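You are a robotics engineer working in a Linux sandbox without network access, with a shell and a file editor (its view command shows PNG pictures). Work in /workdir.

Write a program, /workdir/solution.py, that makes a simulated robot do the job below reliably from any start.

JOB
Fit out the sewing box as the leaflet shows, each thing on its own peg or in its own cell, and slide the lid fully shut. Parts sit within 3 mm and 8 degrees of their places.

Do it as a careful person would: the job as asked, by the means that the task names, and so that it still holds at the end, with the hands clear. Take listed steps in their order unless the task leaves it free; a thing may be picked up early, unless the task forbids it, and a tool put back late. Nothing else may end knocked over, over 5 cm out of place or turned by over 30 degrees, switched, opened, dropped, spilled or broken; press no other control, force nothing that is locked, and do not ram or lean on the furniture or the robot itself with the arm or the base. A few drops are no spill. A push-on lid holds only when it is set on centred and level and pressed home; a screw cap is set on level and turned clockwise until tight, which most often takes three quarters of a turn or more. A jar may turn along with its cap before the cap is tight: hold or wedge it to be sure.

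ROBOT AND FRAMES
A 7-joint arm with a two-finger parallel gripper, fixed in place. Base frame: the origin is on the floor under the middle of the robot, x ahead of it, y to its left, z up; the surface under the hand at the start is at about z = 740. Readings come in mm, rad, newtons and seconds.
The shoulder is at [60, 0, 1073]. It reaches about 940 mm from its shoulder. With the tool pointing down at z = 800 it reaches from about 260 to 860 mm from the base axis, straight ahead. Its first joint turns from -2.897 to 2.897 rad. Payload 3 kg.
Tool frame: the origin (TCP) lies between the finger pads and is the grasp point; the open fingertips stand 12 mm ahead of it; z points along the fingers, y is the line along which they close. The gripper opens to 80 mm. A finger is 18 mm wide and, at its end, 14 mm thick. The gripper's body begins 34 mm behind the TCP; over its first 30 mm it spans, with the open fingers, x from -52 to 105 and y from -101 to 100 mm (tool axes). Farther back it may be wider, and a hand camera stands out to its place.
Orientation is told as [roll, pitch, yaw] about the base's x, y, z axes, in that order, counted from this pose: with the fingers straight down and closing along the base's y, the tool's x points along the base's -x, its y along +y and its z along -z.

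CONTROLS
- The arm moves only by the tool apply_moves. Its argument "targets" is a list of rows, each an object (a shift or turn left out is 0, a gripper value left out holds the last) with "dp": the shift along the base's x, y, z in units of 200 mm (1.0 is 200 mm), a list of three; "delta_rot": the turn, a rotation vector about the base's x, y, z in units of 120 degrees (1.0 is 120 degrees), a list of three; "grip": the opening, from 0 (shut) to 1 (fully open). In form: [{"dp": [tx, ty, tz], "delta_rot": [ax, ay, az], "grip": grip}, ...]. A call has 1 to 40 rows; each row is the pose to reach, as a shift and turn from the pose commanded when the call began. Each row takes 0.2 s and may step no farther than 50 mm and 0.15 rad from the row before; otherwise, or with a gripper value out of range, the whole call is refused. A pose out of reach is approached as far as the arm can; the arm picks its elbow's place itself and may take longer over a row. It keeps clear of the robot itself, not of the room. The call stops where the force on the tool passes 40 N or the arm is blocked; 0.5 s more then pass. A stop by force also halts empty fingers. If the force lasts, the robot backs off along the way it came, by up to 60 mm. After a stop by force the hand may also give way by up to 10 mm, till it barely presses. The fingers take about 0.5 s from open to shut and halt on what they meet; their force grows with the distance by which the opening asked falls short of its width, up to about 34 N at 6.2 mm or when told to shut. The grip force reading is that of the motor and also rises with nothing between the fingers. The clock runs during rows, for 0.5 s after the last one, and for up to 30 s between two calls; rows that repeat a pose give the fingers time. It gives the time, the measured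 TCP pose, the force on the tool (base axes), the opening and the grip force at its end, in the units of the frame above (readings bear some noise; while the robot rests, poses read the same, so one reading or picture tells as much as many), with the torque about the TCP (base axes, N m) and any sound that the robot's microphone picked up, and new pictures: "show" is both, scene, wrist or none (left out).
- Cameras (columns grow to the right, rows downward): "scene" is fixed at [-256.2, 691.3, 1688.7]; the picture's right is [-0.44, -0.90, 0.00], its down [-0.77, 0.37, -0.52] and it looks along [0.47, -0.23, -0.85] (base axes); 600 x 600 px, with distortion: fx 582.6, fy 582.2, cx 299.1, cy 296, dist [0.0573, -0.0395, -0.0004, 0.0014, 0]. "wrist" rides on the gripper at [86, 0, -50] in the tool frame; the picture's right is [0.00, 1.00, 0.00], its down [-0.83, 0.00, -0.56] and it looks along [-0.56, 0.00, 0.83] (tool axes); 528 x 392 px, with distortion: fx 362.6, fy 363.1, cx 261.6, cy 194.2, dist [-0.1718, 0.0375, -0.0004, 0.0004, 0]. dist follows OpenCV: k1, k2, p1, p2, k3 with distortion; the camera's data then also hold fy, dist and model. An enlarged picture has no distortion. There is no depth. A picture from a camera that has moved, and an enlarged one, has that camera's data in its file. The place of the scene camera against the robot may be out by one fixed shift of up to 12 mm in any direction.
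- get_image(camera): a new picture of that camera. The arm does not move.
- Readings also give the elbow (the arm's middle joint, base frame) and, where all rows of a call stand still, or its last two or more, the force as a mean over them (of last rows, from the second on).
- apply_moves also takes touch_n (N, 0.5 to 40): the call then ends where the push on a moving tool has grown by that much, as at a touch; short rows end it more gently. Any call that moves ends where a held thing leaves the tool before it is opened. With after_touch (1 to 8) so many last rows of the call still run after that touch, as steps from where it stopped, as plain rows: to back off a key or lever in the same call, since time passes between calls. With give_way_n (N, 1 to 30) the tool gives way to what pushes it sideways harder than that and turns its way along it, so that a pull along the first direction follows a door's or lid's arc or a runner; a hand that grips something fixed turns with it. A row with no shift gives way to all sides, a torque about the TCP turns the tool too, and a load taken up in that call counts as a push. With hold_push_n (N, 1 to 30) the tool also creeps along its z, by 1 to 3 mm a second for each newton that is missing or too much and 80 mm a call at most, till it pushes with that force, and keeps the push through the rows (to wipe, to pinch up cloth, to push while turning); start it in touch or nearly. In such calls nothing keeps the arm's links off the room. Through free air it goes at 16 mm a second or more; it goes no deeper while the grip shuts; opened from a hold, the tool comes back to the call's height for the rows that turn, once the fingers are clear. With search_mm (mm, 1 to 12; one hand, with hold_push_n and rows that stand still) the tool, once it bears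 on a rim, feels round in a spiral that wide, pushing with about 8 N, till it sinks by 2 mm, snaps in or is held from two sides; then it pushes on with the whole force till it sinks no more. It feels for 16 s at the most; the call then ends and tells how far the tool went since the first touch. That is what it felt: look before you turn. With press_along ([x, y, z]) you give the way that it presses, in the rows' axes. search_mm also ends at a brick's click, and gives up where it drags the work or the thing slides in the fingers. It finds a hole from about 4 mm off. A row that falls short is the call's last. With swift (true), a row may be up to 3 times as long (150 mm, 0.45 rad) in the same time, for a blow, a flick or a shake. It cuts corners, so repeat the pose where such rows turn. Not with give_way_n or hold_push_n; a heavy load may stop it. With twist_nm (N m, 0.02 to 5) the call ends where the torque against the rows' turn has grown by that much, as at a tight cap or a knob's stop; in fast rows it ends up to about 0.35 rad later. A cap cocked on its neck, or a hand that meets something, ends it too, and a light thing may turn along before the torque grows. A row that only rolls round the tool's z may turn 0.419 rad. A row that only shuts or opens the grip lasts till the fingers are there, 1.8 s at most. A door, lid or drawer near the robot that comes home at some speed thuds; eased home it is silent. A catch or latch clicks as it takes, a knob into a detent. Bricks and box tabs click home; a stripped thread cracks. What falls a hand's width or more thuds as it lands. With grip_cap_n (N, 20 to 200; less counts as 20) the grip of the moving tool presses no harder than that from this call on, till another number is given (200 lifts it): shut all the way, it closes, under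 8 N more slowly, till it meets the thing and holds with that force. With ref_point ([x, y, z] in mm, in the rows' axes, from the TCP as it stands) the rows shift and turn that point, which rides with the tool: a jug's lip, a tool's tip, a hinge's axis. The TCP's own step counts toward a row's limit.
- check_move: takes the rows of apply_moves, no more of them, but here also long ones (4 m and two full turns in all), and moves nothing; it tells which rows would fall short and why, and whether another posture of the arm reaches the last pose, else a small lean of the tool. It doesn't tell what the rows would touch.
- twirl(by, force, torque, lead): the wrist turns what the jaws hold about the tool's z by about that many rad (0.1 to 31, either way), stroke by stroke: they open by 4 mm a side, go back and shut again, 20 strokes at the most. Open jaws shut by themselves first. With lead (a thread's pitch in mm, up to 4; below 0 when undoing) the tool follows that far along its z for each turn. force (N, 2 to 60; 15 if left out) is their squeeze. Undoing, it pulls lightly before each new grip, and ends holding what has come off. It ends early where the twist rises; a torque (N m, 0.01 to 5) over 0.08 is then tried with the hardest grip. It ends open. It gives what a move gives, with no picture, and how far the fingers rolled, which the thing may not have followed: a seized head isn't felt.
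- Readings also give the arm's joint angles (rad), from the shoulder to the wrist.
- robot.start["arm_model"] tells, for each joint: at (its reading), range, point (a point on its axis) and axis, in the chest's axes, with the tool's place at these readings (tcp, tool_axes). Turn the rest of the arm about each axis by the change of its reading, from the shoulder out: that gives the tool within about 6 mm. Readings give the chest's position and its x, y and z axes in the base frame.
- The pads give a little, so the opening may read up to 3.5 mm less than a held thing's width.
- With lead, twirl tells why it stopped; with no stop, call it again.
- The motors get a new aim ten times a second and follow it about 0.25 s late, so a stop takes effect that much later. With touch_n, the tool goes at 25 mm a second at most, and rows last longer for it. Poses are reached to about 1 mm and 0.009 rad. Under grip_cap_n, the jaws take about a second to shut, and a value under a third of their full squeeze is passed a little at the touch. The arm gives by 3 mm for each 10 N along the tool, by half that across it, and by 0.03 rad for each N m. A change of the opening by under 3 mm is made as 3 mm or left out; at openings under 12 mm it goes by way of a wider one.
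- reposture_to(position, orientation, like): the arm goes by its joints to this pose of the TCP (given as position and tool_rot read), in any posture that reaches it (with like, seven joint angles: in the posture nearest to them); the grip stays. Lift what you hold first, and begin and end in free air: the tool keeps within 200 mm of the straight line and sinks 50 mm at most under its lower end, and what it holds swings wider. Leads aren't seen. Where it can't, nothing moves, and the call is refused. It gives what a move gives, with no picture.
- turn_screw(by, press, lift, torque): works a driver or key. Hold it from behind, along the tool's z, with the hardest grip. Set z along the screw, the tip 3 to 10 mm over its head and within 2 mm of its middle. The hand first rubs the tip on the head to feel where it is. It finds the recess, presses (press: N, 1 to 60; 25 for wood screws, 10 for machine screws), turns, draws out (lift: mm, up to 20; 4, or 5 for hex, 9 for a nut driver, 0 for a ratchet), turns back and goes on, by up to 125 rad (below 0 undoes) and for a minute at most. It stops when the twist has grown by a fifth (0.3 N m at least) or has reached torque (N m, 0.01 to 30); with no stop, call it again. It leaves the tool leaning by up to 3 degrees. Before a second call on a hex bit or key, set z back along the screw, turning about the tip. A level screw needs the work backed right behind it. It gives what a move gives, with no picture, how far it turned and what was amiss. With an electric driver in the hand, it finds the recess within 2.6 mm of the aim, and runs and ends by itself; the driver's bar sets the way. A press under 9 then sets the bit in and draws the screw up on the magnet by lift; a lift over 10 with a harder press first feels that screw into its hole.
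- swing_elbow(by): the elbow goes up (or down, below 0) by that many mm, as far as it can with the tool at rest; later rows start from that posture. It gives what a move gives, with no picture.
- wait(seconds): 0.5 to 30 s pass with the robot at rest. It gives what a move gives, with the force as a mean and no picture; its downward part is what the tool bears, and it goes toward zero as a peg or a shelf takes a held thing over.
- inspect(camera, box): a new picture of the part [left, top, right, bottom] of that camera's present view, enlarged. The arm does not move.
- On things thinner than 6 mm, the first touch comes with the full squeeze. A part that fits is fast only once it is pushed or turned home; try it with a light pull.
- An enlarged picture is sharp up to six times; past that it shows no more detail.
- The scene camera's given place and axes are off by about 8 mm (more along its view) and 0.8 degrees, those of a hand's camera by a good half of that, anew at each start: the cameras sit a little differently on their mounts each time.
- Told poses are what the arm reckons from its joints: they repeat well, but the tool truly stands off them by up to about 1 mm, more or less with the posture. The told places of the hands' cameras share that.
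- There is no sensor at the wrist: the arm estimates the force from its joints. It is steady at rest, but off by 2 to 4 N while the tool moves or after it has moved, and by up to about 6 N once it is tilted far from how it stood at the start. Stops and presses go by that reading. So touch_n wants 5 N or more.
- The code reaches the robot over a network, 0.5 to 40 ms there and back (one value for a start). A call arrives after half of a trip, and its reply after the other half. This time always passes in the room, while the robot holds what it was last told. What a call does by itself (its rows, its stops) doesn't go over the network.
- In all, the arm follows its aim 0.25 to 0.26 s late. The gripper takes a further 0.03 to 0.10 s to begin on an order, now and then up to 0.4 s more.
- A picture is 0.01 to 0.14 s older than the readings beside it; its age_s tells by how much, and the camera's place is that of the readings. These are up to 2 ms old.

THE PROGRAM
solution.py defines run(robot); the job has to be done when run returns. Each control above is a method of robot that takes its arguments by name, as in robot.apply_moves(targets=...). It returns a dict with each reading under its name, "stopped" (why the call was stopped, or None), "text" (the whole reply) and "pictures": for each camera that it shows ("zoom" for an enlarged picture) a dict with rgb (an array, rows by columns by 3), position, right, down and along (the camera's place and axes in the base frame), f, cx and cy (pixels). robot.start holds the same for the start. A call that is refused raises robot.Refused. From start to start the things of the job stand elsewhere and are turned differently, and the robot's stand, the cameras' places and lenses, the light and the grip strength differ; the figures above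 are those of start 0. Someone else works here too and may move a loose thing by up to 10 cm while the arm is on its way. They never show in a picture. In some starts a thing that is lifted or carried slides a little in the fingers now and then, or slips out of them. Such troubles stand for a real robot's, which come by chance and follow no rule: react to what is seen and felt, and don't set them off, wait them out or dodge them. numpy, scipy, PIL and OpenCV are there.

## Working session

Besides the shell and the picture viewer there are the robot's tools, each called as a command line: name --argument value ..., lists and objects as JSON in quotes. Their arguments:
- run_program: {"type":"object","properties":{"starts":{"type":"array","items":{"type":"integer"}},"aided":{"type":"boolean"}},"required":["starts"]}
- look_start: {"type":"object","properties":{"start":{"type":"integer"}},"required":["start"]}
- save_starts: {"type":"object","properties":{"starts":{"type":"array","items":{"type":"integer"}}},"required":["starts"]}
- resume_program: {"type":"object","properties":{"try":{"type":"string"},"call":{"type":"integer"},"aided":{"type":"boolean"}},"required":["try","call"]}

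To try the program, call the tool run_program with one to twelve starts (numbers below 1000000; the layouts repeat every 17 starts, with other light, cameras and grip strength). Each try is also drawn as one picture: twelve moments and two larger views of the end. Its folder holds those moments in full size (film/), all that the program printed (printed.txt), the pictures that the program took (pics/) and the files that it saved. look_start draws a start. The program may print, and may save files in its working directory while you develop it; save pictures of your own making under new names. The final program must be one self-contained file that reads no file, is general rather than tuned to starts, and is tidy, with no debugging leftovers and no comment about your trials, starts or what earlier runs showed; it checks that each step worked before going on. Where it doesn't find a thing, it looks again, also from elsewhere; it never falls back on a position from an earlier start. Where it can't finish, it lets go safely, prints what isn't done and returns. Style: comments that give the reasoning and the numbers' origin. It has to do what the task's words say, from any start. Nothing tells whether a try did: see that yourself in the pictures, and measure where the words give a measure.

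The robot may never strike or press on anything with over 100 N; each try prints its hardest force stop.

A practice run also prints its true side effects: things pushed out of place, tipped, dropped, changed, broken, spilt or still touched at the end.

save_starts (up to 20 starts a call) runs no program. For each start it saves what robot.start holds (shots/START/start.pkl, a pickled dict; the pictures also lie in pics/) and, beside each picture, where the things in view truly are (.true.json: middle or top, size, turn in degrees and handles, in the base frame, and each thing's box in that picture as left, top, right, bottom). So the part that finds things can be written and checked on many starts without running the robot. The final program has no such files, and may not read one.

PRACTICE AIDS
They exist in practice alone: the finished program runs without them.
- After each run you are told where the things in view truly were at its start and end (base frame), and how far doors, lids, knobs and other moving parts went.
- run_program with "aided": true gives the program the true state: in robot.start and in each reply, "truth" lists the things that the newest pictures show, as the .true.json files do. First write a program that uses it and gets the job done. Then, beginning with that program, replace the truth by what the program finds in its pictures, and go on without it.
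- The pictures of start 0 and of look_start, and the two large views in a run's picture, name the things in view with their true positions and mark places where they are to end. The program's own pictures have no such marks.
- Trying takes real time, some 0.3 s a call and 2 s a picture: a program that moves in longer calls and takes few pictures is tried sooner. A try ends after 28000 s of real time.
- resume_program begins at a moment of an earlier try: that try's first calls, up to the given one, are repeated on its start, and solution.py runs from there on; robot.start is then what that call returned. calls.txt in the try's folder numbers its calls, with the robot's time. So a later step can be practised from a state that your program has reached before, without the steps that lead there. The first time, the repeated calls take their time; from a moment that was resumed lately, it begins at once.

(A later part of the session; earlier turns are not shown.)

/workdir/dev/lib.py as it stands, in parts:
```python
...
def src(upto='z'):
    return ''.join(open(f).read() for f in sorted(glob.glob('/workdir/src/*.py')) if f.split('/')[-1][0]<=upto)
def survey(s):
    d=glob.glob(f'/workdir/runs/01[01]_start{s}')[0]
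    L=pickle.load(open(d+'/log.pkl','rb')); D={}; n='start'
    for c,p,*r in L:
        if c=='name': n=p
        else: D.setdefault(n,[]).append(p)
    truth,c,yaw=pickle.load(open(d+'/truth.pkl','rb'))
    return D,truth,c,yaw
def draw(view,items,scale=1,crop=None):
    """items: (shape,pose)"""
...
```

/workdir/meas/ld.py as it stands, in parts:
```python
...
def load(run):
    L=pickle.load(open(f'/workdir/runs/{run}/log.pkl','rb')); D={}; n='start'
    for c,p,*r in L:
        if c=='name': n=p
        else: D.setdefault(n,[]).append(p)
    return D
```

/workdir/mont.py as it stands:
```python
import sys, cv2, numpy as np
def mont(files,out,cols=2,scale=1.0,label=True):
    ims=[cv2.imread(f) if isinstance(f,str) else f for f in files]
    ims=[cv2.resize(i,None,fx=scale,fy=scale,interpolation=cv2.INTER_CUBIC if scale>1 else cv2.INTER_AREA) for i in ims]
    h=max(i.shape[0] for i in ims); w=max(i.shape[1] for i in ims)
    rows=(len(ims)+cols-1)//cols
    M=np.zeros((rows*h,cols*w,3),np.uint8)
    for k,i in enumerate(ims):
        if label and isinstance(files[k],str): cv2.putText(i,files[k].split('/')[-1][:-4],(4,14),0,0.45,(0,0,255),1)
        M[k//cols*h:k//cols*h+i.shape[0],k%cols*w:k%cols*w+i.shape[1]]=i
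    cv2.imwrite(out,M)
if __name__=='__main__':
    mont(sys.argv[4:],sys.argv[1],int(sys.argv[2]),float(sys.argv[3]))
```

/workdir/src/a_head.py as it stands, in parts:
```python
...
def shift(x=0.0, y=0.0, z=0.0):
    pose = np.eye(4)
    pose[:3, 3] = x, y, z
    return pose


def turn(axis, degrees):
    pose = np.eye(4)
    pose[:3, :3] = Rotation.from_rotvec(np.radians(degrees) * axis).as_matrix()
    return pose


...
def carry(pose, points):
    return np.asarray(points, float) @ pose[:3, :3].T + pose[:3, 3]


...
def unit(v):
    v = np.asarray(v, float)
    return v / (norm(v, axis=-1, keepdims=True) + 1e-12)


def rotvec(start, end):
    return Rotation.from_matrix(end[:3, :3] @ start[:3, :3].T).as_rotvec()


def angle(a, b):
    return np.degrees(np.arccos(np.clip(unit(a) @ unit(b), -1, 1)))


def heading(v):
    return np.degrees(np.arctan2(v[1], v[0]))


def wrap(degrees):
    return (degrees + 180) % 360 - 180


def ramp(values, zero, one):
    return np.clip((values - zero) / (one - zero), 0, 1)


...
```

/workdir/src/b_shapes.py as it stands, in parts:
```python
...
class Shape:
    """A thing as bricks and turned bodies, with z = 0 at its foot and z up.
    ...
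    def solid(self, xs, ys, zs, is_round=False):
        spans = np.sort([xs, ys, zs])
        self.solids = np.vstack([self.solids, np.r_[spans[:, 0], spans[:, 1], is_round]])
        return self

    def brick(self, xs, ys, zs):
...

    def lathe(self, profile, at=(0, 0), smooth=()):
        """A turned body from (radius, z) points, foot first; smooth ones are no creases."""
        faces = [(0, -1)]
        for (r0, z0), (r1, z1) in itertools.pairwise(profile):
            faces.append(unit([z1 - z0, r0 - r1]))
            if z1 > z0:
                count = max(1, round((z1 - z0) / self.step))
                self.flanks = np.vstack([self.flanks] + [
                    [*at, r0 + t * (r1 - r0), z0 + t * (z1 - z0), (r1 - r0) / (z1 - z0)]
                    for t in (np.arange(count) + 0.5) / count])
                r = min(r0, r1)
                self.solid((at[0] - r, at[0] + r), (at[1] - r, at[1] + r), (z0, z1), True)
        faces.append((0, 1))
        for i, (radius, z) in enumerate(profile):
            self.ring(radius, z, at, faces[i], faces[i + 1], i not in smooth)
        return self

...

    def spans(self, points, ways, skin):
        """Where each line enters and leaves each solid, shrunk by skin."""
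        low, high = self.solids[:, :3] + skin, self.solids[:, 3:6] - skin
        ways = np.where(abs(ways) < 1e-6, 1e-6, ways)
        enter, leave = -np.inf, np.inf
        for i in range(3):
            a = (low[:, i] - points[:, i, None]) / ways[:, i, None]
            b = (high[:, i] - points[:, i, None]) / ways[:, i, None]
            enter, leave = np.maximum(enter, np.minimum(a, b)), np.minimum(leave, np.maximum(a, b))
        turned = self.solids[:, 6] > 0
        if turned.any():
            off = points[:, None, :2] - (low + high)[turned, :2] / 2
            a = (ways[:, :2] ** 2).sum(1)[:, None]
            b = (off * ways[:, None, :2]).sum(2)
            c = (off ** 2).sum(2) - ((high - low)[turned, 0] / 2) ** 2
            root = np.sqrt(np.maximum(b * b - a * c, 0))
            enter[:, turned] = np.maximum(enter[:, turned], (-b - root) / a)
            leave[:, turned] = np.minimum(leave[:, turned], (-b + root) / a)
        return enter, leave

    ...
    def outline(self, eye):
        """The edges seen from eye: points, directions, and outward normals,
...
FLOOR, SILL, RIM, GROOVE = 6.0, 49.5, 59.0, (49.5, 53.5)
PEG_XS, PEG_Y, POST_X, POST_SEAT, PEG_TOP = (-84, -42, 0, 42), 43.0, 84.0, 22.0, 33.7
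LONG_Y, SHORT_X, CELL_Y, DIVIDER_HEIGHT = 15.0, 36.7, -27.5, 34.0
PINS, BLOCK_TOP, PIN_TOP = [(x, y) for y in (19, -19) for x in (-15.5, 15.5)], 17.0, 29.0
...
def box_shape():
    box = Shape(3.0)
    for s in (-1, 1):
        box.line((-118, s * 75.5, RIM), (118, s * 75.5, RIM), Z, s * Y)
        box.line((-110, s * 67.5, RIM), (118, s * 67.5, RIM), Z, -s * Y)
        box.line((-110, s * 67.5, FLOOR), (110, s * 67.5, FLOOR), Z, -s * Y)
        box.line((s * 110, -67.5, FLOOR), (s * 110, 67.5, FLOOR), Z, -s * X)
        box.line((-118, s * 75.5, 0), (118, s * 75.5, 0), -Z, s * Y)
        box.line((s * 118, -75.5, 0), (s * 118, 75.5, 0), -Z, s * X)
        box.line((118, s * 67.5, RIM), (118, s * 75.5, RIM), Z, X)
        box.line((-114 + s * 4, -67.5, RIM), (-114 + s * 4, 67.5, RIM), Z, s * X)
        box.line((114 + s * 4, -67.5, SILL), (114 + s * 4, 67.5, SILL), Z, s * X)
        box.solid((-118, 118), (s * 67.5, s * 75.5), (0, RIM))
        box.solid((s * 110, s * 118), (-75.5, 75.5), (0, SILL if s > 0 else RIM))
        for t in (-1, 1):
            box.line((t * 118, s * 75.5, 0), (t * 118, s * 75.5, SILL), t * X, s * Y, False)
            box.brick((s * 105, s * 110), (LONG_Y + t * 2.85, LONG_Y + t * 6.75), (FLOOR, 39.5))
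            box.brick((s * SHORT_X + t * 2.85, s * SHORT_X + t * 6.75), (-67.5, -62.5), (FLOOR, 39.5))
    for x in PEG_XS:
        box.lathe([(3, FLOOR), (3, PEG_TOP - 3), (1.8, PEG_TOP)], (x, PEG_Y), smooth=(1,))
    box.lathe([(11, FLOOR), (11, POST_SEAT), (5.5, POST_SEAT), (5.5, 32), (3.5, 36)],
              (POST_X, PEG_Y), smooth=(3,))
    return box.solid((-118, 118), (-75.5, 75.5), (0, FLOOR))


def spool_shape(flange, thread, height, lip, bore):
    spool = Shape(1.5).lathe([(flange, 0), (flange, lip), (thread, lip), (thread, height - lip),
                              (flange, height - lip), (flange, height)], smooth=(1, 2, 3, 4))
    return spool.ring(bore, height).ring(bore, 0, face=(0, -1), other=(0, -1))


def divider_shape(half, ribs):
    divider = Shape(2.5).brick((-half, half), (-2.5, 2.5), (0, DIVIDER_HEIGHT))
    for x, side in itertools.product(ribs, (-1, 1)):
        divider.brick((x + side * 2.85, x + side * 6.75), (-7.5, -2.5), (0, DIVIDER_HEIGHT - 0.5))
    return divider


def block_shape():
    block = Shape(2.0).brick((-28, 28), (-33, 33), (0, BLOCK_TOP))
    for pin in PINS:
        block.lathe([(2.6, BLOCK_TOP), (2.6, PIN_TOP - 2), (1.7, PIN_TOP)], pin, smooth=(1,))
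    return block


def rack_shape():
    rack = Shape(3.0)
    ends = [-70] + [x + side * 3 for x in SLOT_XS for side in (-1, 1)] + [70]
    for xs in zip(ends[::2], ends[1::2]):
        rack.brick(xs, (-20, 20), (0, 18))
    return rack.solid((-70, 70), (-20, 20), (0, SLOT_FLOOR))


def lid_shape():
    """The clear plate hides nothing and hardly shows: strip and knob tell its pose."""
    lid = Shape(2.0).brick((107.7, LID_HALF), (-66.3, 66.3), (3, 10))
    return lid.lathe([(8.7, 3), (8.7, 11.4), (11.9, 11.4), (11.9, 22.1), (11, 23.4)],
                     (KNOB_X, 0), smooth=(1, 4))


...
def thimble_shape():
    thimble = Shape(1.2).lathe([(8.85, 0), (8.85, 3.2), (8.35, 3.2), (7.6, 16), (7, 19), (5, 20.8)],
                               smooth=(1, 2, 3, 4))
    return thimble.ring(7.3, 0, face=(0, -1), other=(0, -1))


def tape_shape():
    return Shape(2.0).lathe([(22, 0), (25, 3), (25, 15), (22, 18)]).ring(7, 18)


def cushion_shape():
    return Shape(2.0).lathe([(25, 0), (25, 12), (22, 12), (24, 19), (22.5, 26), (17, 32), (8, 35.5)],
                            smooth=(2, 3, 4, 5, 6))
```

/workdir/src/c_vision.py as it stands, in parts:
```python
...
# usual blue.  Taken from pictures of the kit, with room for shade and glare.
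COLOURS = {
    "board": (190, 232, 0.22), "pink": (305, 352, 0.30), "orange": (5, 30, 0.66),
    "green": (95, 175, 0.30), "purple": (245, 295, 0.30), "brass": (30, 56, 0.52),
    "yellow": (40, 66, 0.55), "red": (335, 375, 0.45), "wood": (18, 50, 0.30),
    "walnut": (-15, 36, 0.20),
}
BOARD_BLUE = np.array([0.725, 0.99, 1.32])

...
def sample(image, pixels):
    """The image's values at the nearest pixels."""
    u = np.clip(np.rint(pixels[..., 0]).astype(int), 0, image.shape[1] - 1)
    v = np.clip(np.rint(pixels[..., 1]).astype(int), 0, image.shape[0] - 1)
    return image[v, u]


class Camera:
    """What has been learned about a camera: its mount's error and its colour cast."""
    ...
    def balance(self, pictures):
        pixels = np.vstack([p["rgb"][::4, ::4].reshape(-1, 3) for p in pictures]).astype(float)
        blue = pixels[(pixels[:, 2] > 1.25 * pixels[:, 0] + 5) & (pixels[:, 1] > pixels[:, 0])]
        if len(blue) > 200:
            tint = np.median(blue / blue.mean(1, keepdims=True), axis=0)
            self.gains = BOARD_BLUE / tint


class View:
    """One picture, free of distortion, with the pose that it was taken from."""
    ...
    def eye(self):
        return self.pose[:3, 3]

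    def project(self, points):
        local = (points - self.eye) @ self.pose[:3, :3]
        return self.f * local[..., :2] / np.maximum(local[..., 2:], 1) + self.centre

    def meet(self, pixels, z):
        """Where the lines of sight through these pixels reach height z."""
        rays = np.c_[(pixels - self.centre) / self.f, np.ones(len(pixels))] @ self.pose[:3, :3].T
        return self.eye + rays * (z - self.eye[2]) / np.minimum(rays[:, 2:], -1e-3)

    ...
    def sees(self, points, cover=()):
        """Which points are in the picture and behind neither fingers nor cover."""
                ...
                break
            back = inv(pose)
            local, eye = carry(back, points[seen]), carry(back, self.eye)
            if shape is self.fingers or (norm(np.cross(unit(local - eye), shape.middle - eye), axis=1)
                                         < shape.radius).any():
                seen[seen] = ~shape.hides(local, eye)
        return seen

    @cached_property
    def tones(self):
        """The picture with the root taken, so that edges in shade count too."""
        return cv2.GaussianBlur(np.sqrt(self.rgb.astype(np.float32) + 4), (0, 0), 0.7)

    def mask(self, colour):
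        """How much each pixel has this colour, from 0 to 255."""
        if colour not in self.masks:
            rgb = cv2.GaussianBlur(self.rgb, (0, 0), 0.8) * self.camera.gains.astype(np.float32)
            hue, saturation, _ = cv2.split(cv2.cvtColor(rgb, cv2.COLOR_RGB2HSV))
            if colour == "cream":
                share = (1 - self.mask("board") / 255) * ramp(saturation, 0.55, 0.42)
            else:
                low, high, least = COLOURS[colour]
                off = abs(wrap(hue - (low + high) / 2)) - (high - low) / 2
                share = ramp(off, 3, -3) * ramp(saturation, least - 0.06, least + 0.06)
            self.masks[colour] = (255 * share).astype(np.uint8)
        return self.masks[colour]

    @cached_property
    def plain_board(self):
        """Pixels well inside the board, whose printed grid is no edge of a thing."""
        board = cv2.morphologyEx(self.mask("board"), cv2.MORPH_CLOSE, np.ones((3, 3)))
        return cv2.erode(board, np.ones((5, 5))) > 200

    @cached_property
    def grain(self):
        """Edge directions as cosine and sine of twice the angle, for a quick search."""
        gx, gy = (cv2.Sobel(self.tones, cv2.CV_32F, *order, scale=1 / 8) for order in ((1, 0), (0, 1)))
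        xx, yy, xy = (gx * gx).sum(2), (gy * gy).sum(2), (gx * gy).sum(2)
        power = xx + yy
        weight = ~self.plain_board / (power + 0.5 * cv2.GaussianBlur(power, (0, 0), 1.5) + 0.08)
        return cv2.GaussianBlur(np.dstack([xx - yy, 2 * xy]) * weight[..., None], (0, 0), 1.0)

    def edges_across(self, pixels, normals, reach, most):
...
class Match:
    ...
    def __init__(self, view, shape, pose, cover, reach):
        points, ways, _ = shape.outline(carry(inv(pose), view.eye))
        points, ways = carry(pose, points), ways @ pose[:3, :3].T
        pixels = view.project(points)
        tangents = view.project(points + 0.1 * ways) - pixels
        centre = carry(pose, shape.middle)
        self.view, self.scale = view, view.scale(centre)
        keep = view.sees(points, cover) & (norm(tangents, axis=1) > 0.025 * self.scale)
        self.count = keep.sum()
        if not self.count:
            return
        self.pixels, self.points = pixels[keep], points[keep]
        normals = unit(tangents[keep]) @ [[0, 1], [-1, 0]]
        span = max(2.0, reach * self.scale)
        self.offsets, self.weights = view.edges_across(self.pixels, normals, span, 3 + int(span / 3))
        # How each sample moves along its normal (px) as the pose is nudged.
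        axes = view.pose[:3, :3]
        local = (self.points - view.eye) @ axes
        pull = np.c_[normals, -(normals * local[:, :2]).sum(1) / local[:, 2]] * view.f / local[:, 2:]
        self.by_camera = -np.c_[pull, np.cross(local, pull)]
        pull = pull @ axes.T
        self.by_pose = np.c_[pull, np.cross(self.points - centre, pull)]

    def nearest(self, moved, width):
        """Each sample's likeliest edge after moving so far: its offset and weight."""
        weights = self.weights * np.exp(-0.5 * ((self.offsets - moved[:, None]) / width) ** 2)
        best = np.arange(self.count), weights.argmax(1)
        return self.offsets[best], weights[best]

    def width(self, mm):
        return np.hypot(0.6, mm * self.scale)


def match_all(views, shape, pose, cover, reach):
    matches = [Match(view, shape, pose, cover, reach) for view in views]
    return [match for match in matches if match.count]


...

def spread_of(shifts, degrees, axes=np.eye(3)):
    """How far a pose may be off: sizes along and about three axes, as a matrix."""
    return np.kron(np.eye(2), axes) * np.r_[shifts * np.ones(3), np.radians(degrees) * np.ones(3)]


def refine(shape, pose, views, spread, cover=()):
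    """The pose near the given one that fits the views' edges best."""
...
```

View /workdir/v/a.png

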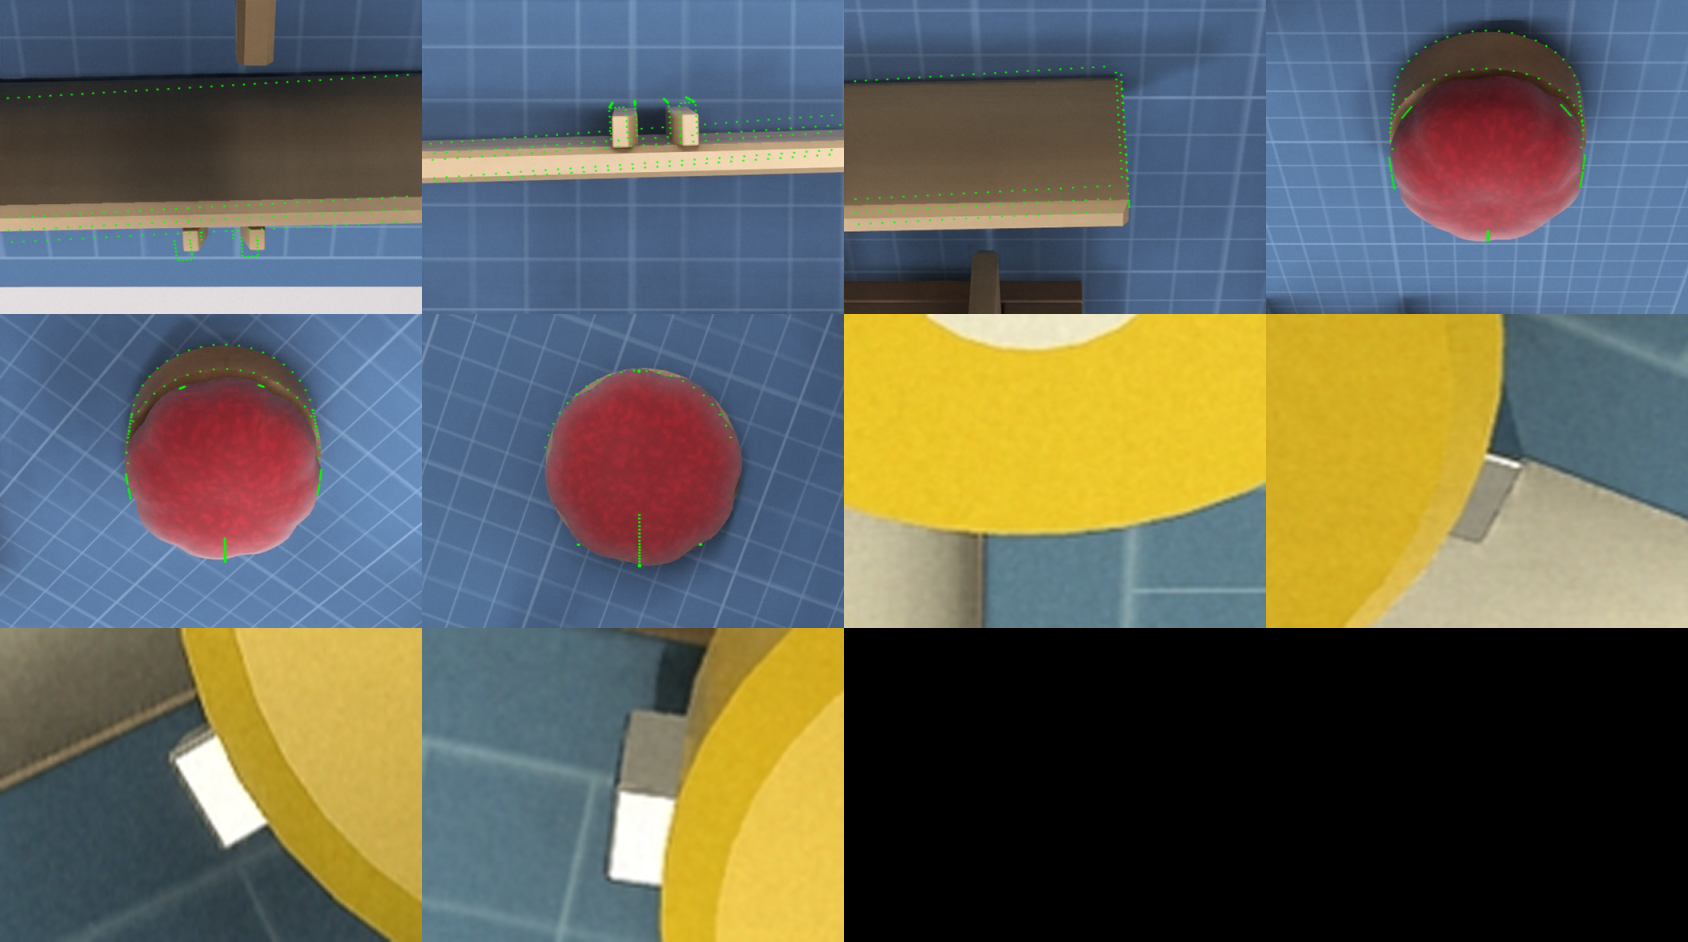

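```bash
cd /workdir; python3 - <<'E'
import re
s=open('src/b_shapes.py').read()
a=s.index('def divider_shape'); b=s.index('def block_shape')
s=s[:a]+'''def divider_shape(half, ribs):
    """A 5 mm plate bevelled all round; rib pairs on its -y face open in a funnel at the top."""
    divider, top = Shape(2.5), DIVIDER_HEIGHT
    for s, t in itertools.product((-1, 1), repeat=2):
        z, bevel, corner = top / 2 * (1 + t), unit([0, s * 2.3, t * 0.9]), unit([t, s, 0])
        divider.line((-half, s * 1.6, z), (half, s * 1.6, z), t * Z, bevel)
        divider.line((-half, s * 2.5, z - t * 2.3), (half, s * 2.5, z - t * 2.3), bevel, s * Y)
        divider.line((t * half, s * 1.6, 1), (t * half, s * 1.6, top - 1), t * X, corner, False)
        divider.line((t * (half - 0.9), s * 2.5, 1), (t * (half - 0.9), s * 2.5, top - 1), corner, s * Y, False)
        divider.line((s * half, -1.6, z), (s * half, 1.6, z), t * Z, s * X)
    divider.solid((0.9 - half, half - 0.9), (-2.5, 2.5), (2.3, top - 2.3))
    divider.solid((-half, half), (-1.6, 1.6), (0, top))
    divider.step = 1.5
    for x, side in itertools.product(ribs, (-1, 1)):
        divider.rib(lambda across, out, z, x=x, side=side: (x + side * across, -2.5 - out, z), 0, top - 0.5)
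    return divider


'''+s[b:]
s=s.replace('''    def lathe(self''','''    def rib(self, place, foot, top):
        """One side of a groove for a divider; place(across, out, z) tells where it stands."""
        origin = np.array(place(0, 0, 0))
        across, out = place(1, 0, 0) - origin, place(0, 1, 0) - origin
        section = [(2.85, foot), (6.75, foot), (6.75, top), (4.3, top), (2.85, top - 4)]
        faces = [-Z, across, Z, unit(1.45 * Z - 4 * across), -across]
        for i, (a, z) in enumerate(section):
            b, next_z = section[(i + 1) % 5]
            self.line(place(a, 5, z), place(b, 5, next_z), out, faces[i])
            self.line(place(a, 0, z), place(a, 5, z), faces[i - 1], faces[i], i < 4)
        for a, z in ((2.85, top - 4), (4.3, top)):
            self.solid(*np.c_[place(a, 0, foot), place(6.75, 5, z)])
        return self

    def lathe(self''')
a=s.index('            box.brick((s * 105'); b=s.index('    for x in PEG_XS')
s=s[:a]+'''            box.rib(lambda across, out, z, s=s, t=t: (s * (110 - out), LONG_Y + t * across, z), FLOOR, 39.5)
            box.rib(lambda across, out, z, s=s, t=t: (s * SHORT_X + t * across, out - 67.5, z), FLOOR, 39.5)
'''+s[b:]
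s=s.replace('15.0, 36.7, -27.5','15.0, 37.0, -27.5').replace('side * 3 for','side * 3.4 for').replace('(-20, 20), (0, 18)','(-22, 22), (0, 18.3)').replace('(-20, 20), (0, SLOT','(-22, 22), (0, SLOT')
a=s.index('def cushion_shape')
s=s[:a]+'''def cushion_shape():
    return Shape(2.0).lathe([(24.8, 0), (24.8, 13.7), (22, 13.7), (24.6, 19), (24.2, 24), (22, 29),
                             (16.5, 33), (8, 35.7)], smooth=(2, 3, 4, 5, 6, 7))


'''
s=s.replace('''    def spans(self''','''    @cached_property
    def core(self):
        """Points well inside, which show the thing's colour from every side."""
        sizes = self.solids[:, 3:6] - self.solids[:, :3]
        picks = RANDOM.choice(len(sizes), 40, p=sizes.prod(1) / sizes.prod(1).sum())
        room = np.maximum(sizes[picks] / 2 - 1.5, 0)
        room[:, :2] *= np.where(self.solids[picks, 6:] > 0, 0.7, 1)
        return self.solids[picks, :3] + sizes[picks] / 2 + room * RANDOM.uniform(-1, 1, (40, 3))

    def holds(self, points, slack=0.0):
        """Which points lie in the shape, or within slack of it."""
        enter, leave = self.spans(points, Z[None], -slack)
        return ((enter < 0) & (leave > 0)).any(1)

    @lru_cache(maxsize=3000)
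    def sketch(self, direction):
        """A few samples of the outline from a rounded direction, for a quick search."""
        points, ways, _ = self.outline(self.middle + 300 * unit(direction))
        few = RANDOM.permutation(len(points))[:int(60 + self.radius)]
        return points[few], points[few] + 0.1 * ways[few]

    def spans(self''')
open('src/b_shapes.py','w').write(s)
s=open('src/c_vision.py').read()
a=s.index('COLOURS = {'); b=s.index('BOARD_BLUE =')
s=s[:a]+'''COLOURS = {
    "board": (192, 236, 0.17), "pink": (300, 346, 0.28), "orange": (5, 31, 0.60),
    "green": (100, 175, 0.30), "purple": (243, 290, 0.32), "brass": (35, 66, 0.48),
    "yellow": (39, 62, 0.45), "red": (345, 372, 0.45), "wood": (20, 46, 0.17),
    "brown": (-25, 55, 0.12),
}
'''+s[b:]
s=s.replace('ramp(saturation, 0.55, 0.42)','ramp(saturation, 0.42, 0.28)')
s=s.replace('''def spread_of(shifts, degrees, axes=np.eye(3)):
    """How far a pose may be off: sizes along and about three axes, as a matrix."""
    return np.kron(np.eye(2), axes) * np.r_[shifts * np.ones(3), np.radians(degrees) * np.ones(3)]
''','''def spread_of(shifts, degrees, along=np.eye(3), about=np.eye(3)):
    """How far a pose may be off, along three axes and about three, as a matrix."""
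    spread = np.zeros((6, 6))
    spread[:3, :3], spread[3:, 3:] = along * shifts, about * np.radians(degrees)
    return spread
''')
s=s.replace('''        points, ways, _ = shape.outline(carry(inv(pose), view.eye))
''','''        points, ways, outward = shape.outline(carry(inv(pose), view.eye))
''').replace('''        normals = unit(tangents[keep]) @ [[0, 1], [-1, 0]]
''','''        normals = unit(tangents[keep]) @ [[0, 1], [-1, 0]]
        side = (view.project(self.points + 0.1 * outward[keep] @ pose[:3, :3].T) - self.pixels) * normals
        self.outward = normals * np.sign(side.sum(1).round(6))[:, None]
''')
open('src/c_vision.py','w').write(s)
E
cat > src/d_things.py <<'E'
# ------------------------------------------------------------------ things

def stances(*rests):
    """Turns in which a thing may rest, from (axis, tilt, sweep, count): tilted so
    about that axis, then turned to count headings over sweep degrees."""
    return [turn(Z, sweep * i / count) @ turn(axis, tilt)
            for axis, tilt, sweep, count in rests for i in range(count)]


UPRIGHT = (X, 0, 0, 1)
SPOOL_STANCES = stances(UPRIGHT, (X, 22, 360, 8), (X, 44, 360, 12), (X, 70, 360, 12), (X, 90, 180, 12))


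class Kind:
    """What a sort of thing looks like and how it may rest.

    wobble: how far (degrees, about its own axes) it may be from the nearest stance.
    twins: half turns that only its small details tell from the true pose.
    """

    def __init__(self, name, shape, colour, rests, wobble=7, twins=()):
        self.name, self.shape, self.colour = name, shape, colour
        self.wobble, self.twins = wobble, twins
        self.core = shape.core[shape.core[:, 2] > 17] if colour == "red" else shape.core
        self.anchor = self.core[norm(self.core - shape.middle, axis=1).argmin()]
        self.stances = [shift(z=-carry(rest, shape.edges[:, :3])[:, 2].min()) @ rest for rest in rests]


def half_turn(axis, z=0.0):
    return shift(z=z) @ turn(axis, 180) @ shift(z=-z)


BOX = Kind("box", box_shape(), "brown", stances((X, 0, 180, 60)), (0.1, 0.1, 1.5), [half_turn(Z)])
RACK = Kind("divider holder", rack_shape(), "wood", stances((X, 0, 180, 45)), (1, 1, 2))
LID = Kind("lid", lid_shape(), "brown", stances((X, 0, 360, 120)), (1.5, 1.5, 1.5))
LONG = Kind("long divider", divider_shape(109.5, (-SHORT_X, SHORT_X)), "wood",
            stances((X, 0, 180, 72), (X, -90, 180, 72)), (6, 2, 1.5),
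            [half_turn(axis, DIVIDER_HEIGHT / 2) for axis in (X, Y, Z)])
SHORT = Kind("short divider", divider_shape(39.5, ()), "wood",
             stances((X, 0, 180, 36), (X, 90, 180, 30)), (5, 3, 3))
BLOCK = Kind("bobbin block", block_shape(), "wood", stances((X, 0, 180, 30)), 4)
REELS = [Kind(f"{colour} reel", spool_shape(12.95, 12.1, 34, 2, 3.9), colour, SPOOL_STANCES)
         for colour in ("pink", "orange", "green", "purple")]
BOBBIN = Kind("bobbin", spool_shape(10.1, 9.3, 11.7, 1, 3.1), "cream", SPOOL_STANCES)
THIMBLE = Kind("thimble", thimble_shape(), "brass",
               stances(UPRIGHT, (X, 25, 360, 8), (X, 86, 360, 24), (X, 180, 0, 1)), 7,
               [half_turn(X, 10.4)])
TAPE = Kind("tape measure", tape_shape(), "yellow", stances(UPRIGHT, (X, 18, 360, 8), (X, 90, 180, 12)))
CUSHION = Kind("pincushion", cushion_shape(), "red", stances(UPRIGHT, (X, 18, 360, 8), (X, 90, 360, 16)))


class Thing:
    def __init__(self, kind, pose=None):
        self.kind, self.shape, self.pose = kind, kind.shape, pose

    @property
    def middle(self):
        return carry(self.pose, self.shape.middle)


def likeness(kind, pose, views, cover=()):
    """From 0 to 1, how well the views bear out such a thing at this pose: its edges
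    are there, its colour fills it, and that colour ends at its contour."""
    edges, inside, outside = [], [], []
    for m in match_all(views, kind.shape, pose, cover, 1.0):
        edges.append(m.nearest(np.zeros(m.count), m.width(0.3))[1])
        mask, core = m.view.mask(kind.colour), carry(pose, kind.core)
        inside.append(sample(mask, m.view.project(core[m.view.sees(core, cover)])) / 255)
        outside.append(1 - sample(mask, m.pixels + m.outward * (2 + m.scale))[m.outward.any(1)] / 255)
    if not edges:
        return 0.0
    edges, inside, outside = map(np.concatenate, (edges, inside, outside))
    if len(inside) < 8 or len(outside) < 5:
        return 0.0
    # A bobbin has the table's colour, so nothing is asked of its surroundings.
    apart = 1.0 if kind.colour == "cream" else 0.4 + 0.6 * outside.mean()
    return edges.sum() / (len(edges) + 10) * min(1.0, inside.mean() / 0.8) * apart


def propose(kind, view, level, allowed, cover):
    """Rough poses, with scores, where one view shows something like this kind
    resting at the given level; allowed(points) limits where."""
    mask, shape = view.mask(kind.colour), kind.shape
    scale = view.scale(view.meet(view.centre[None], level)[0])
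    size = 2 * round(4 * scale) + 1
    seeds = (cv2.morphologyEx(mask, cv2.MORPH_CLOSE, np.ones((size, size))) > 128) & view.valid
    if kind.colour == "cream":
        # Colour doesn't single it out: ask for edges of many directions close together.
        window = (3 * size, 3 * size)
        seeds &= cv2.blur(norm(view.grain, axis=2), window) - norm(cv2.blur(view.grain, window), axis=2) > 0.05
    stride = max(1, round(0.7 * shape.step * scale))
    pixels = np.argwhere(seeds[::stride, ::stride])[:, ::-1] * stride
    points = view.meet(pixels, level + shape.middle[2])
    keep = allowed(points)
    pixels = pixels[keep][view.sees(points[keep], cover)]
    # Within a small tile of the picture, a moved thing is just a moved outline.
    tiles, found = (pixels // 56) @ [1, 100], []
    for tile in np.unique(tiles):
        spots = pixels[tiles == tile]
        for stance in kind.stances:
            anchor = carry(stance, kind.anchor)
            at = view.meet(spots.mean(0)[None], level + anchor[2])[0]
            pose, origin = shift(*(at - anchor)) @ stance, view.project(at)
            core = spots[:, None] + view.project(carry(pose, kind.core[:16])) - origin
            filled = np.where(sample(view.valid, core), sample(mask, core) / 255, 0.6).mean(1)
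            if filled.max() < 0.65:
                continue
            good, filled = spots[filled >= 0.65], filled[filled >= 0.65]
            sight = unit(carry(inv(pose), view.eye) - shape.middle)
            starts, ends = (view.project(carry(pose, p)) for p in shape.sketch(tuple(np.rint(8 * sight))))
            u, v = unit(ends - starts).T
            grain = sample(view.grain, good[:, None] + starts - origin)
            score = filled * np.maximum(grain[..., 0] * (v * v - u * u) - grain[..., 1] * 2 * u * v, 0).mean(1)
            best = view.meet(good[[score.argmax()]], level + anchor[2])[0]
            found.append((score.max(), shift(*(best - anchor)) @ stance, view))
    return found


def best_twin(kind, pose, views, cover):
    """The pose or that twin of it which fits best, with its likeness."""
    poses = [pose] + [refine(kind.shape, pose @ twin, views, spread_of(0.8, 30 / kind.shape.radius), cover)
                      for twin in kind.twins]
    return max(((likeness(kind, p, views, cover), p) for p in poses), key=lambda pair: pair[0])


def search(kind, views, level, allowed, cover=(), tries=10):
    """Poses of things of this kind in the views, as (likeness, pose), best first."""
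    shape, found, tried = kind.shape, [], []
    rough = [guess for view in views for guess in propose(kind, view, level, allowed, cover)]
    for _, pose, view in sorted(rough, key=lambda guess: -guess[0]):
        middle = carry(pose, shape.middle)
        near = [other for other in tried if norm(carry(other, shape.middle) - middle) < 0.6 * shape.radius]
        if len(near) >= 4 or any(norm(rotvec(other, pose)) < 0.05 for other in near[1:]):
            continue
        tried.append(pose)
        seeing = [v for v in views if v.sees(carry(pose, kind.core), cover).mean() > 0.4]
        seeing = sorted(seeing, key=lambda v: (v is not view, -v.scale(middle)))[:4]
        # One view leaves the distance open: the thing may stand a board's height lower.
        sight = unit(middle - view.eye)
        across = unit(np.cross(sight, view.pose[:3, 0]))
        spread = spread_of((1.5, 1.5, 6), kind.wobble, np.c_[across, np.cross(sight, across), sight], pose[:3, :3])
        pose = refine(shape, pose, seeing, spread, cover)
        found.append(best_twin(kind, pose, seeing, cover))
        if len(tried) == tries:
            break
    distinct = []
    for score, pose in sorted(found, key=lambda pair: -pair[0]):
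        if not any(shape.holds(carry(inv(other) @ pose, kind.core), 2).mean() > 0.2 for _, other in distinct):
            distinct.append((score, pose))
    return distinct


E
cat > dev/t4.py <<'E'
from lib import *
exec(src('d'))
cal=pickle.load(open('cal.pkl','rb'))
N={'long divider':LONG,'short divider':SHORT,'brass thimble':THIMBLE,'bobbin block':BLOCK,'cream bobbin':BOBBIN,'red pincushion':CUSHION,'round tape measure':TAPE,**{k.colour+' silk reel':k for k in REELS}}
for s in map(int,sys.argv[1:]):
    D,truth,c,yaw=survey(s); cam=Camera(); cam.balance(D['survey']); cam.error,B=cal[s]
    V=[View(p,cam,80) for p in D['survey']]; things=[Thing(BOX,B)]; off=B[:3,3]-[*truth[0]['centre'][:2],749]
    F=inv(shift(*c)@turn(Z,yaw-90))
    def allowed(P):
        q=carry(F,P); ok=(abs(q[:,0])<520)&(q[:,1]>-225)&(q[:,1]<330)
        for t in things[1:]: ok[ok]=~t.shape.holds(carry(inv(t.pose),P[ok]))
        return ok
    line=[]; T0=time.time()
    for kind,n in [(RACK,1),(LID,1),(LONG,1),(SHORT,2),(BLOCK,1),(TAPE,1),(CUSHION,1)]+[(k,1) for k in REELS]+[(THIMBLE,1),(BOBBIN,4)]:
        t0=time.time(); R=search(kind,V,B[2,3],allowed,things,4+5*n); txt=''
        for sc,P in R[:n]:
            th=Thing(kind,P); things.append(th); tr=[t for t in truth if N.get(t['name']) is kind]; txt+=f' {sc:.2f}'
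            if tr:
                t=min(tr,key=lambda t:norm(th.middle-off-t['centre'])); d=norm(th.middle-off-t['centre']); tl=angle(P[:3,2],Z)
                if kind in REELS+[BOBBIN,SHORT]: tl=min(tl,180-tl)
                bad=d>3 or abs(tl-t['tilt'])>6 or (kind is LONG and abs(wrap(heading(P[:3,0])-t['yaw']))>5)
                if bad: txt+=f"[!d{d:.0f} tilt{tl:.0f}/{t['tilt']}"+(f" yaw{wrap(heading(P[:3,0])-t['yaw']):.0f}" if kind is LONG else '')+']'
        line.append(f"{kind.name[:5]}{txt}"+(f'({R[n][0]:.2f})' if len(R)>n else '')+('MISSING' if len(R)<n else '')+(f' {time.time()-t0:.0f}s' if time.time()-t0>3 else ''))
    print(s,f'{time.time()-T0:.0f}s',' | '.join(line),flush=True)
    mont([draw(v,[(t.shape,t.pose) for t in things[1:]]) for v in V],f'/workdir/v/s{s}.png',4,.8)
E
cd dev; export OMP_NUM_THREADS=1; (python3 t4.py 17 19 21 23 > o1.txt 2>&1 &); python3 t4.py 18 20 22 24 > o2.txt 2>&1; sleep 15; cat o1.txt o2.txt
```

```text
Still running in the background as job /tmp/bash_jobs.1000/a207dc53deee (pid 2303).
```

```bash
cd /workdir/dev; cat o1.txt o2.txt; top -bn1 | head -12
```

```text
17 194s divid 0.42(0.09) 4s | lid 0.58(0.41) 73s | long  0.39[!d31 tilt173/0 yaw180](0.11) 16s | short 0.53[!d145 tilt0/0] 0.50[!d134 tilt0/0](0.42) 16s | bobbi 0.56(0.12) 6s | tape  0.52(0.22) | pincu 0.53 | pink  0.60(0.12) 4s | orang 0.66(0.02) | green 0.60 | purpl 0.58 | thimb 0.61[!d1 tilt6/0](0.17) 3s | bobbi 0.68 0.66 0.62 0.57(0.30) 64s
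19 342s divid 0.45(0.11) 9s | lid 0.73(0.21) 161s | long  0.51[!d9 tilt180/0 yaw180](0.08) 42s | short 0.50 0.49(0.17) 27s | bobbi 0.60(0.00) 12s | tape  0.73(0.21) 4s | pincu 0.57 | pink  0.60(0.16) 6s | orang 0.73(0.09) | green 0.64(0.07) | purpl 0.69(0.06) 3s | thimb 0.72(0.15) 5s | bobbi 0.78 0.74 0.70 0.43[!d236 tilt58/0](0.43) 68s
18 123s divid 0.45(0.02) 3s | lid 0.66(0.19) 48s | long  0.52[!d1 tilt180/0 yaw180](0.00) 11s | short 0.48 0.48(0.00) 8s | bobbi 0.56(0.09) 4s | tape  0.64(0.20) | pincu 0.58[!d5 tilt19/0] | pink  0.61(0.13) 3s | orang 0.50[!d1 tilt83/90](0.13) | green 0.65 | purpl 0.64(0.07) | thimb 0.22[!d669 tilt84/0](0.21) | bobbi 0.72 0.71 0.64 0.63(0.43) 40s
20 334s divid 0.41(0.10) 9s | lid 0.60(0.30) 152s | long  0.54(0.13) 44s | short 0.48 0.45(0.00) 29s | bobbi 0.62(0.10) 11s | tape  0.61(0.24) 3s | pincu 0.64[!d1 tilt8/0] | pink  0.61 5s | orang 0.66 | green 0.60 | purpl 0.54(0.15) | thimb 0.58(0.27) 5s | bobbi 0.72 0.71 0.71 0.69(0.41) 67s
top - 21:35:49 up  1:10,  0 users,  load average: 2.62, 2.10, 1.23
Tasks: 84 total, 3 running, 81 sleep, 0 d-sleep, 0 stopped, 0 zombie
%Cpu(s): 97.8 us,  2.2 sy,  0.0 ni,  0.0 id,  0.0 wa,  0.0 hi,  0.0 si,  0.0 st 
MiB Mem :   3984.7 total,   2845.8 free,    741.2 used,    618.6 buff/cache     
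MiB Swap:      0.0 total,      0.0 free,      0.0 used.   3243.5 avail Mem 

  PID USER      PR  NI    VIRT    RES    SHR S  %CPU  %MEM     TIME+ COMMAND
 2309 agent     20   0  616092 243408  51348 R  98.5   6.0   8:54.49 python3.13
 2310 agent     20   0  599320 226688  51268 R  98.5   5.6   9:06.01 python3.13
    1 root      10 -10   65732  13424  10036 S   0.0   0.3   0:25.48 process_a+
    2 root      20   0       0      0      0 S   0.0   0.0   0:00.00 kthreadd
    3 root      20   0       0      0      0 S   0.0   0.0   0:00.00 pool_work+
```

```bash
cd /workdir; kill -- -$(cat /tmp/bash_jobs.1000/a207dc53deee/pid) 2>/dev/null; pkill -f t4.py; python3 - <<'E'
s=open('src/d_things.py').read()
a=s.index('def propose'); b=s.index('def best_twin')
s=s[:a]+'''def propose(kind, view, level, allowed, cover):
    """Rough poses, with scores, where one view shows something like this kind
    resting at the given level; allowed(points) limits where."""
    mask, shape = view.mask(kind.colour), kind.shape
    scale = view.scale(view.meet(view.centre[None], level)[0])
    size = 2 * round(4 * scale) + 1
    seeds = (cv2.morphologyEx(mask, cv2.MORPH_CLOSE, np.ones((size, size))) > 128) & view.valid
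    if kind.colour == "cream":
        # Colour doesn't single it out: ask for edges of many directions close together.
        window = (3 * size, 3 * size)
        seeds &= cv2.blur(abs(view.grain), window) - norm(cv2.blur(
            np.dstack([view.grain.real, view.grain.imag]), window), axis=2) > 0.05
    stride = max(1, round(0.8 * shape.step * scale))
    pixels = np.argwhere(seeds[::stride, ::stride])[:, ::-1] * stride
    points = view.meet(pixels, level + shape.middle[2])
    keep = allowed(points)
    pixels = pixels[keep][view.sees(points[keep], cover)]

    def flat(offsets):
        return np.rint(offsets).astype(int) @ [1, mask.shape[1]]

    # Within a small tile of the picture, a moved thing is just a moved outline.
    tiles, found = (pixels // (64 * max(1, scale))) @ [1, 100], []
    for tile in np.unique(tiles):
        spots = pixels[tiles == tile]
        origin = spots.mean(0)
        anchors = view.meet(np.tile(origin, (len(kind.stances), 1)), level + kind.probes[:, 0, 2:])
        moves = anchors - kind.probes[:, 0]
        probes = flat(view.project(kind.probes[:, 1:] + moves[:, None]) - origin)
        filled = mask.take(flat(spots)[:, None] + probes[:, None], mode="clip").mean(2) / 255
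        for i in np.nonzero(filled.max(1) > 0.7)[0]:
            pose, good = shift(*moves[i]) @ kind.stances[i], filled[i] > 0.7
            sight = unit((view.eye - carry(pose, shape.middle)) @ pose[:3, :3])
            starts, ends = view.project(carry(pose, shape.sketch(tuple(np.rint(8 * sight)))))
            ways = unit(ends - starts) @ [1, 1j]
            grain = view.grain.take(flat(spots[good])[:, None] + flat(starts - origin), mode="clip")
            score = filled[i, good] * np.maximum(-(grain * ways.conj() ** 2).real, 0).mean(1)
            best = view.meet(spots[good][[score.argmax()]], anchors[i, 2])[0]
            found.append((score.max(), shift(*(best - anchors[i])) @ pose, view))
    return found


'''+s[b:]
s=s.replace('''        self.core = shape.core[shape.core[:, 2] > 17] if colour == "red" else shape.core
        self.anchor = self.core[norm(self.core - shape.middle, axis=1).argmin()]
        self.stances = [shift(z=-carry(rest, shape.edges[:, :3])[:, 2].min()) @ rest for rest in rests]
''','''        self.core = shape.core[shape.core[:, 2] > above][:40]
        self.stances = [shift(z=-carry(rest, shape.edges[:, :3])[:, 2].min()) @ rest for rest in rests]
        # For each stance a point near the middle, then a dozen more to test for colour.
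        anchor = self.core[norm(self.core - shape.middle, axis=1).argmin()]
        self.probes = np.array([carry(stance, np.vstack([anchor, self.core[:12]])) for stance in self.stances])
''').replace('wobble=7, twins=()):','wobble=7, twins=(), above=0):').replace('''from the true pose.
''','''from the true pose.
    above: the height from which on it has its colour.
''').replace('[half_turn(Z)])','[half_turn(Z)], 20)').replace('(X, 90, 360, 16)))','(X, 90, 360, 16)),\n               above=17)')
s=s.replace('''    for _, pose, view in sorted(rough, key=lambda guess: -guess[0]):
''','''    rough.sort(key=lambda guess: -guess[0])
    for score, pose, view in rough:
        if len(tried) == tries or score < 0.4 * rough[0][0]:
            break
''').replace('''        if len(tried) == tries:
            break
''','').replace('''        found.append(best_twin(kind, pose, seeing, cover))
''','''        core = carry(pose, kind.core)
        if not any(thing.shape.holds(carry(inv(thing.pose), core)).mean() > 0.3 for thing in cover):
            found.append(best_twin(kind, pose, seeing, cover))
''').replace('''    poses = [pose] + [refine(kind.shape, pose @ twin, views, spread_of(0.8, 30 / kind.shape.radius), cover)
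                      for twin in kind.twins]
    return max(((likeness(kind, p, views, cover), p) for p in poses), key=lambda pair: pair[0])
''','''    poses = [pose] + [refine(kind.shape, pose @ twin, views, spread_of(0.8, 30 / kind.shape.radius), cover)
                      for twin in kind.twins]
    # Upside down is the less likely, so it has to fit clearly better.
    return max(((likeness(kind, p, views, cover) * (0.9 if p[2, 2] < -0.5 else 1), p) for p in poses),
               key=lambda pair: pair[0])
''')
open('src/d_things.py','w').write(s)
s=open('src/b_shapes.py').read()
s=s.replace('len(sizes), 40,','len(sizes), 120,').replace('(40, 3))','(120, 3))').replace('return points[few], points[few] + 0.1 * ways[few]','return np.array([points[few], points[few] + 0.1 * ways[few]])')
open('src/b_shapes.py','w').write(s)
s=open('src/c_vision.py').read()
s=s.replace('"brown": (-25, 55, 0.12)','"brown": (-25, 38, 0.20)').replace('''"""Edge directions as cosine and sine of twice the angle, for a quick search."""''','''"""Edge normals as complex numbers of twice their angle, for a quick search."""''').replace('''        return cv2.GaussianBlur(np.dstack([xx - yy, 2 * xy]) * weight[..., None], (0, 0), 1.0)
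''','''        both = cv2.GaussianBlur(np.dstack([xx - yy, 2 * xy]) * weight[..., None], (0, 0), 1.0)
        return both.view(np.complex64)[..., 0]
''').replace('''        local = (points - self.eye) @ self.pose[:3, :3]
        return self.f''','''        pose = self.pose
        local = (points - pose[:3, 3]) @ pose[:3, :3]
        return self.f''')
open('src/c_vision.py','w').write(s)
E
cd dev; export OMP_NUM_THREADS=1; timeout 300 python3 -m cProfile -o prof.out t4.py 17; python3 -c "
import pstats; pstats.Stats('prof.out').sort_stats('cumtime').print_stats(28)" | grep -v '^$' | cut -c1-130 | tail -28
```

```text
17 53s divid 0.42(0.10) | lid 0.64(0.25) 6s | long  0.42[!d21 tilt7/0 yaw-0](0.10) 6s | short 0.42 0.41 7s | bobbi 0.56(0.12) | tape  0.51(0.22) | pincu 0.53 | pink  0.60(0.16) | orang 0.66 | green 0.60 | purpl 0.58 | thimb 0.61(0.09) | bobbi 0.67 0.66 0.62 0.57(0.33) 18s
    380/1    0.029    0.000   54.148   54.148 {built-in method builtins.exec}
        1    0.029    0.029   54.148   54.148 t4.py:1(<module>)
       13    0.027    0.002   52.521    4.040 <string>:773(search)
      104   10.729    0.103   32.196    0.310 <string>:722(propose)
      158    0.117    0.001   17.339    0.110 <string>:590(refine)
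      875    0.024    0.000    9.266    0.011 <string>:555(match_all)
     1859    0.349    0.000    9.243    0.005 <string>:520(__init__)
      256    5.308    0.021    9.055    0.035 <string>:560(best_step)
     3426    0.756    0.000    8.629    0.003 <string>:446(sees)
   306682    6.634    0.000    6.634    0.000 {method 'reduce' of 'numpy.ufunc' objects}
     9948    5.309    0.001    6.458    0.001 <string>:193(spans)
     4577    1.189    0.000    4.147    0.001 <string>:218(outline)
     3425    0.286    0.000    3.782    0.001 <string>:213(hides)
      115    0.002    0.000    2.962    0.026 <string>:764(best_twin)
    37345    0.090    0.000    2.747    0.000 {method 'mean' of 'numpy.ndarray' objects}
      104    0.134    0.001    2.495    0.024 t4.py:9(allowed)
     2582    0.181    0.000    2.426    0.001 <string>:186(sketch)
     1859    0.667    0.000    2.387    0.001 <string>:495(edges_across)
     1946    0.051    0.000    2.351    0.001 <string>:181(holds)
    30523    2.304    0.000    2.304    0.000 {method 'take' of 'numpy.ndarray' objects}
    30730    0.757    0.000    2.302    0.000 <string>:437(meet)
   101175    0.650    0.000    2.100    0.000 <string>:57(unit)
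5941/5335    0.011    0.000    2.020    0.000 {built-in method builtins.max}
      260    0.002    0.000    2.009    0.008 <string>:769(<genexpr>)
      145    0.022    0.000    2.007    0.014 <string>:703(likeness)
```

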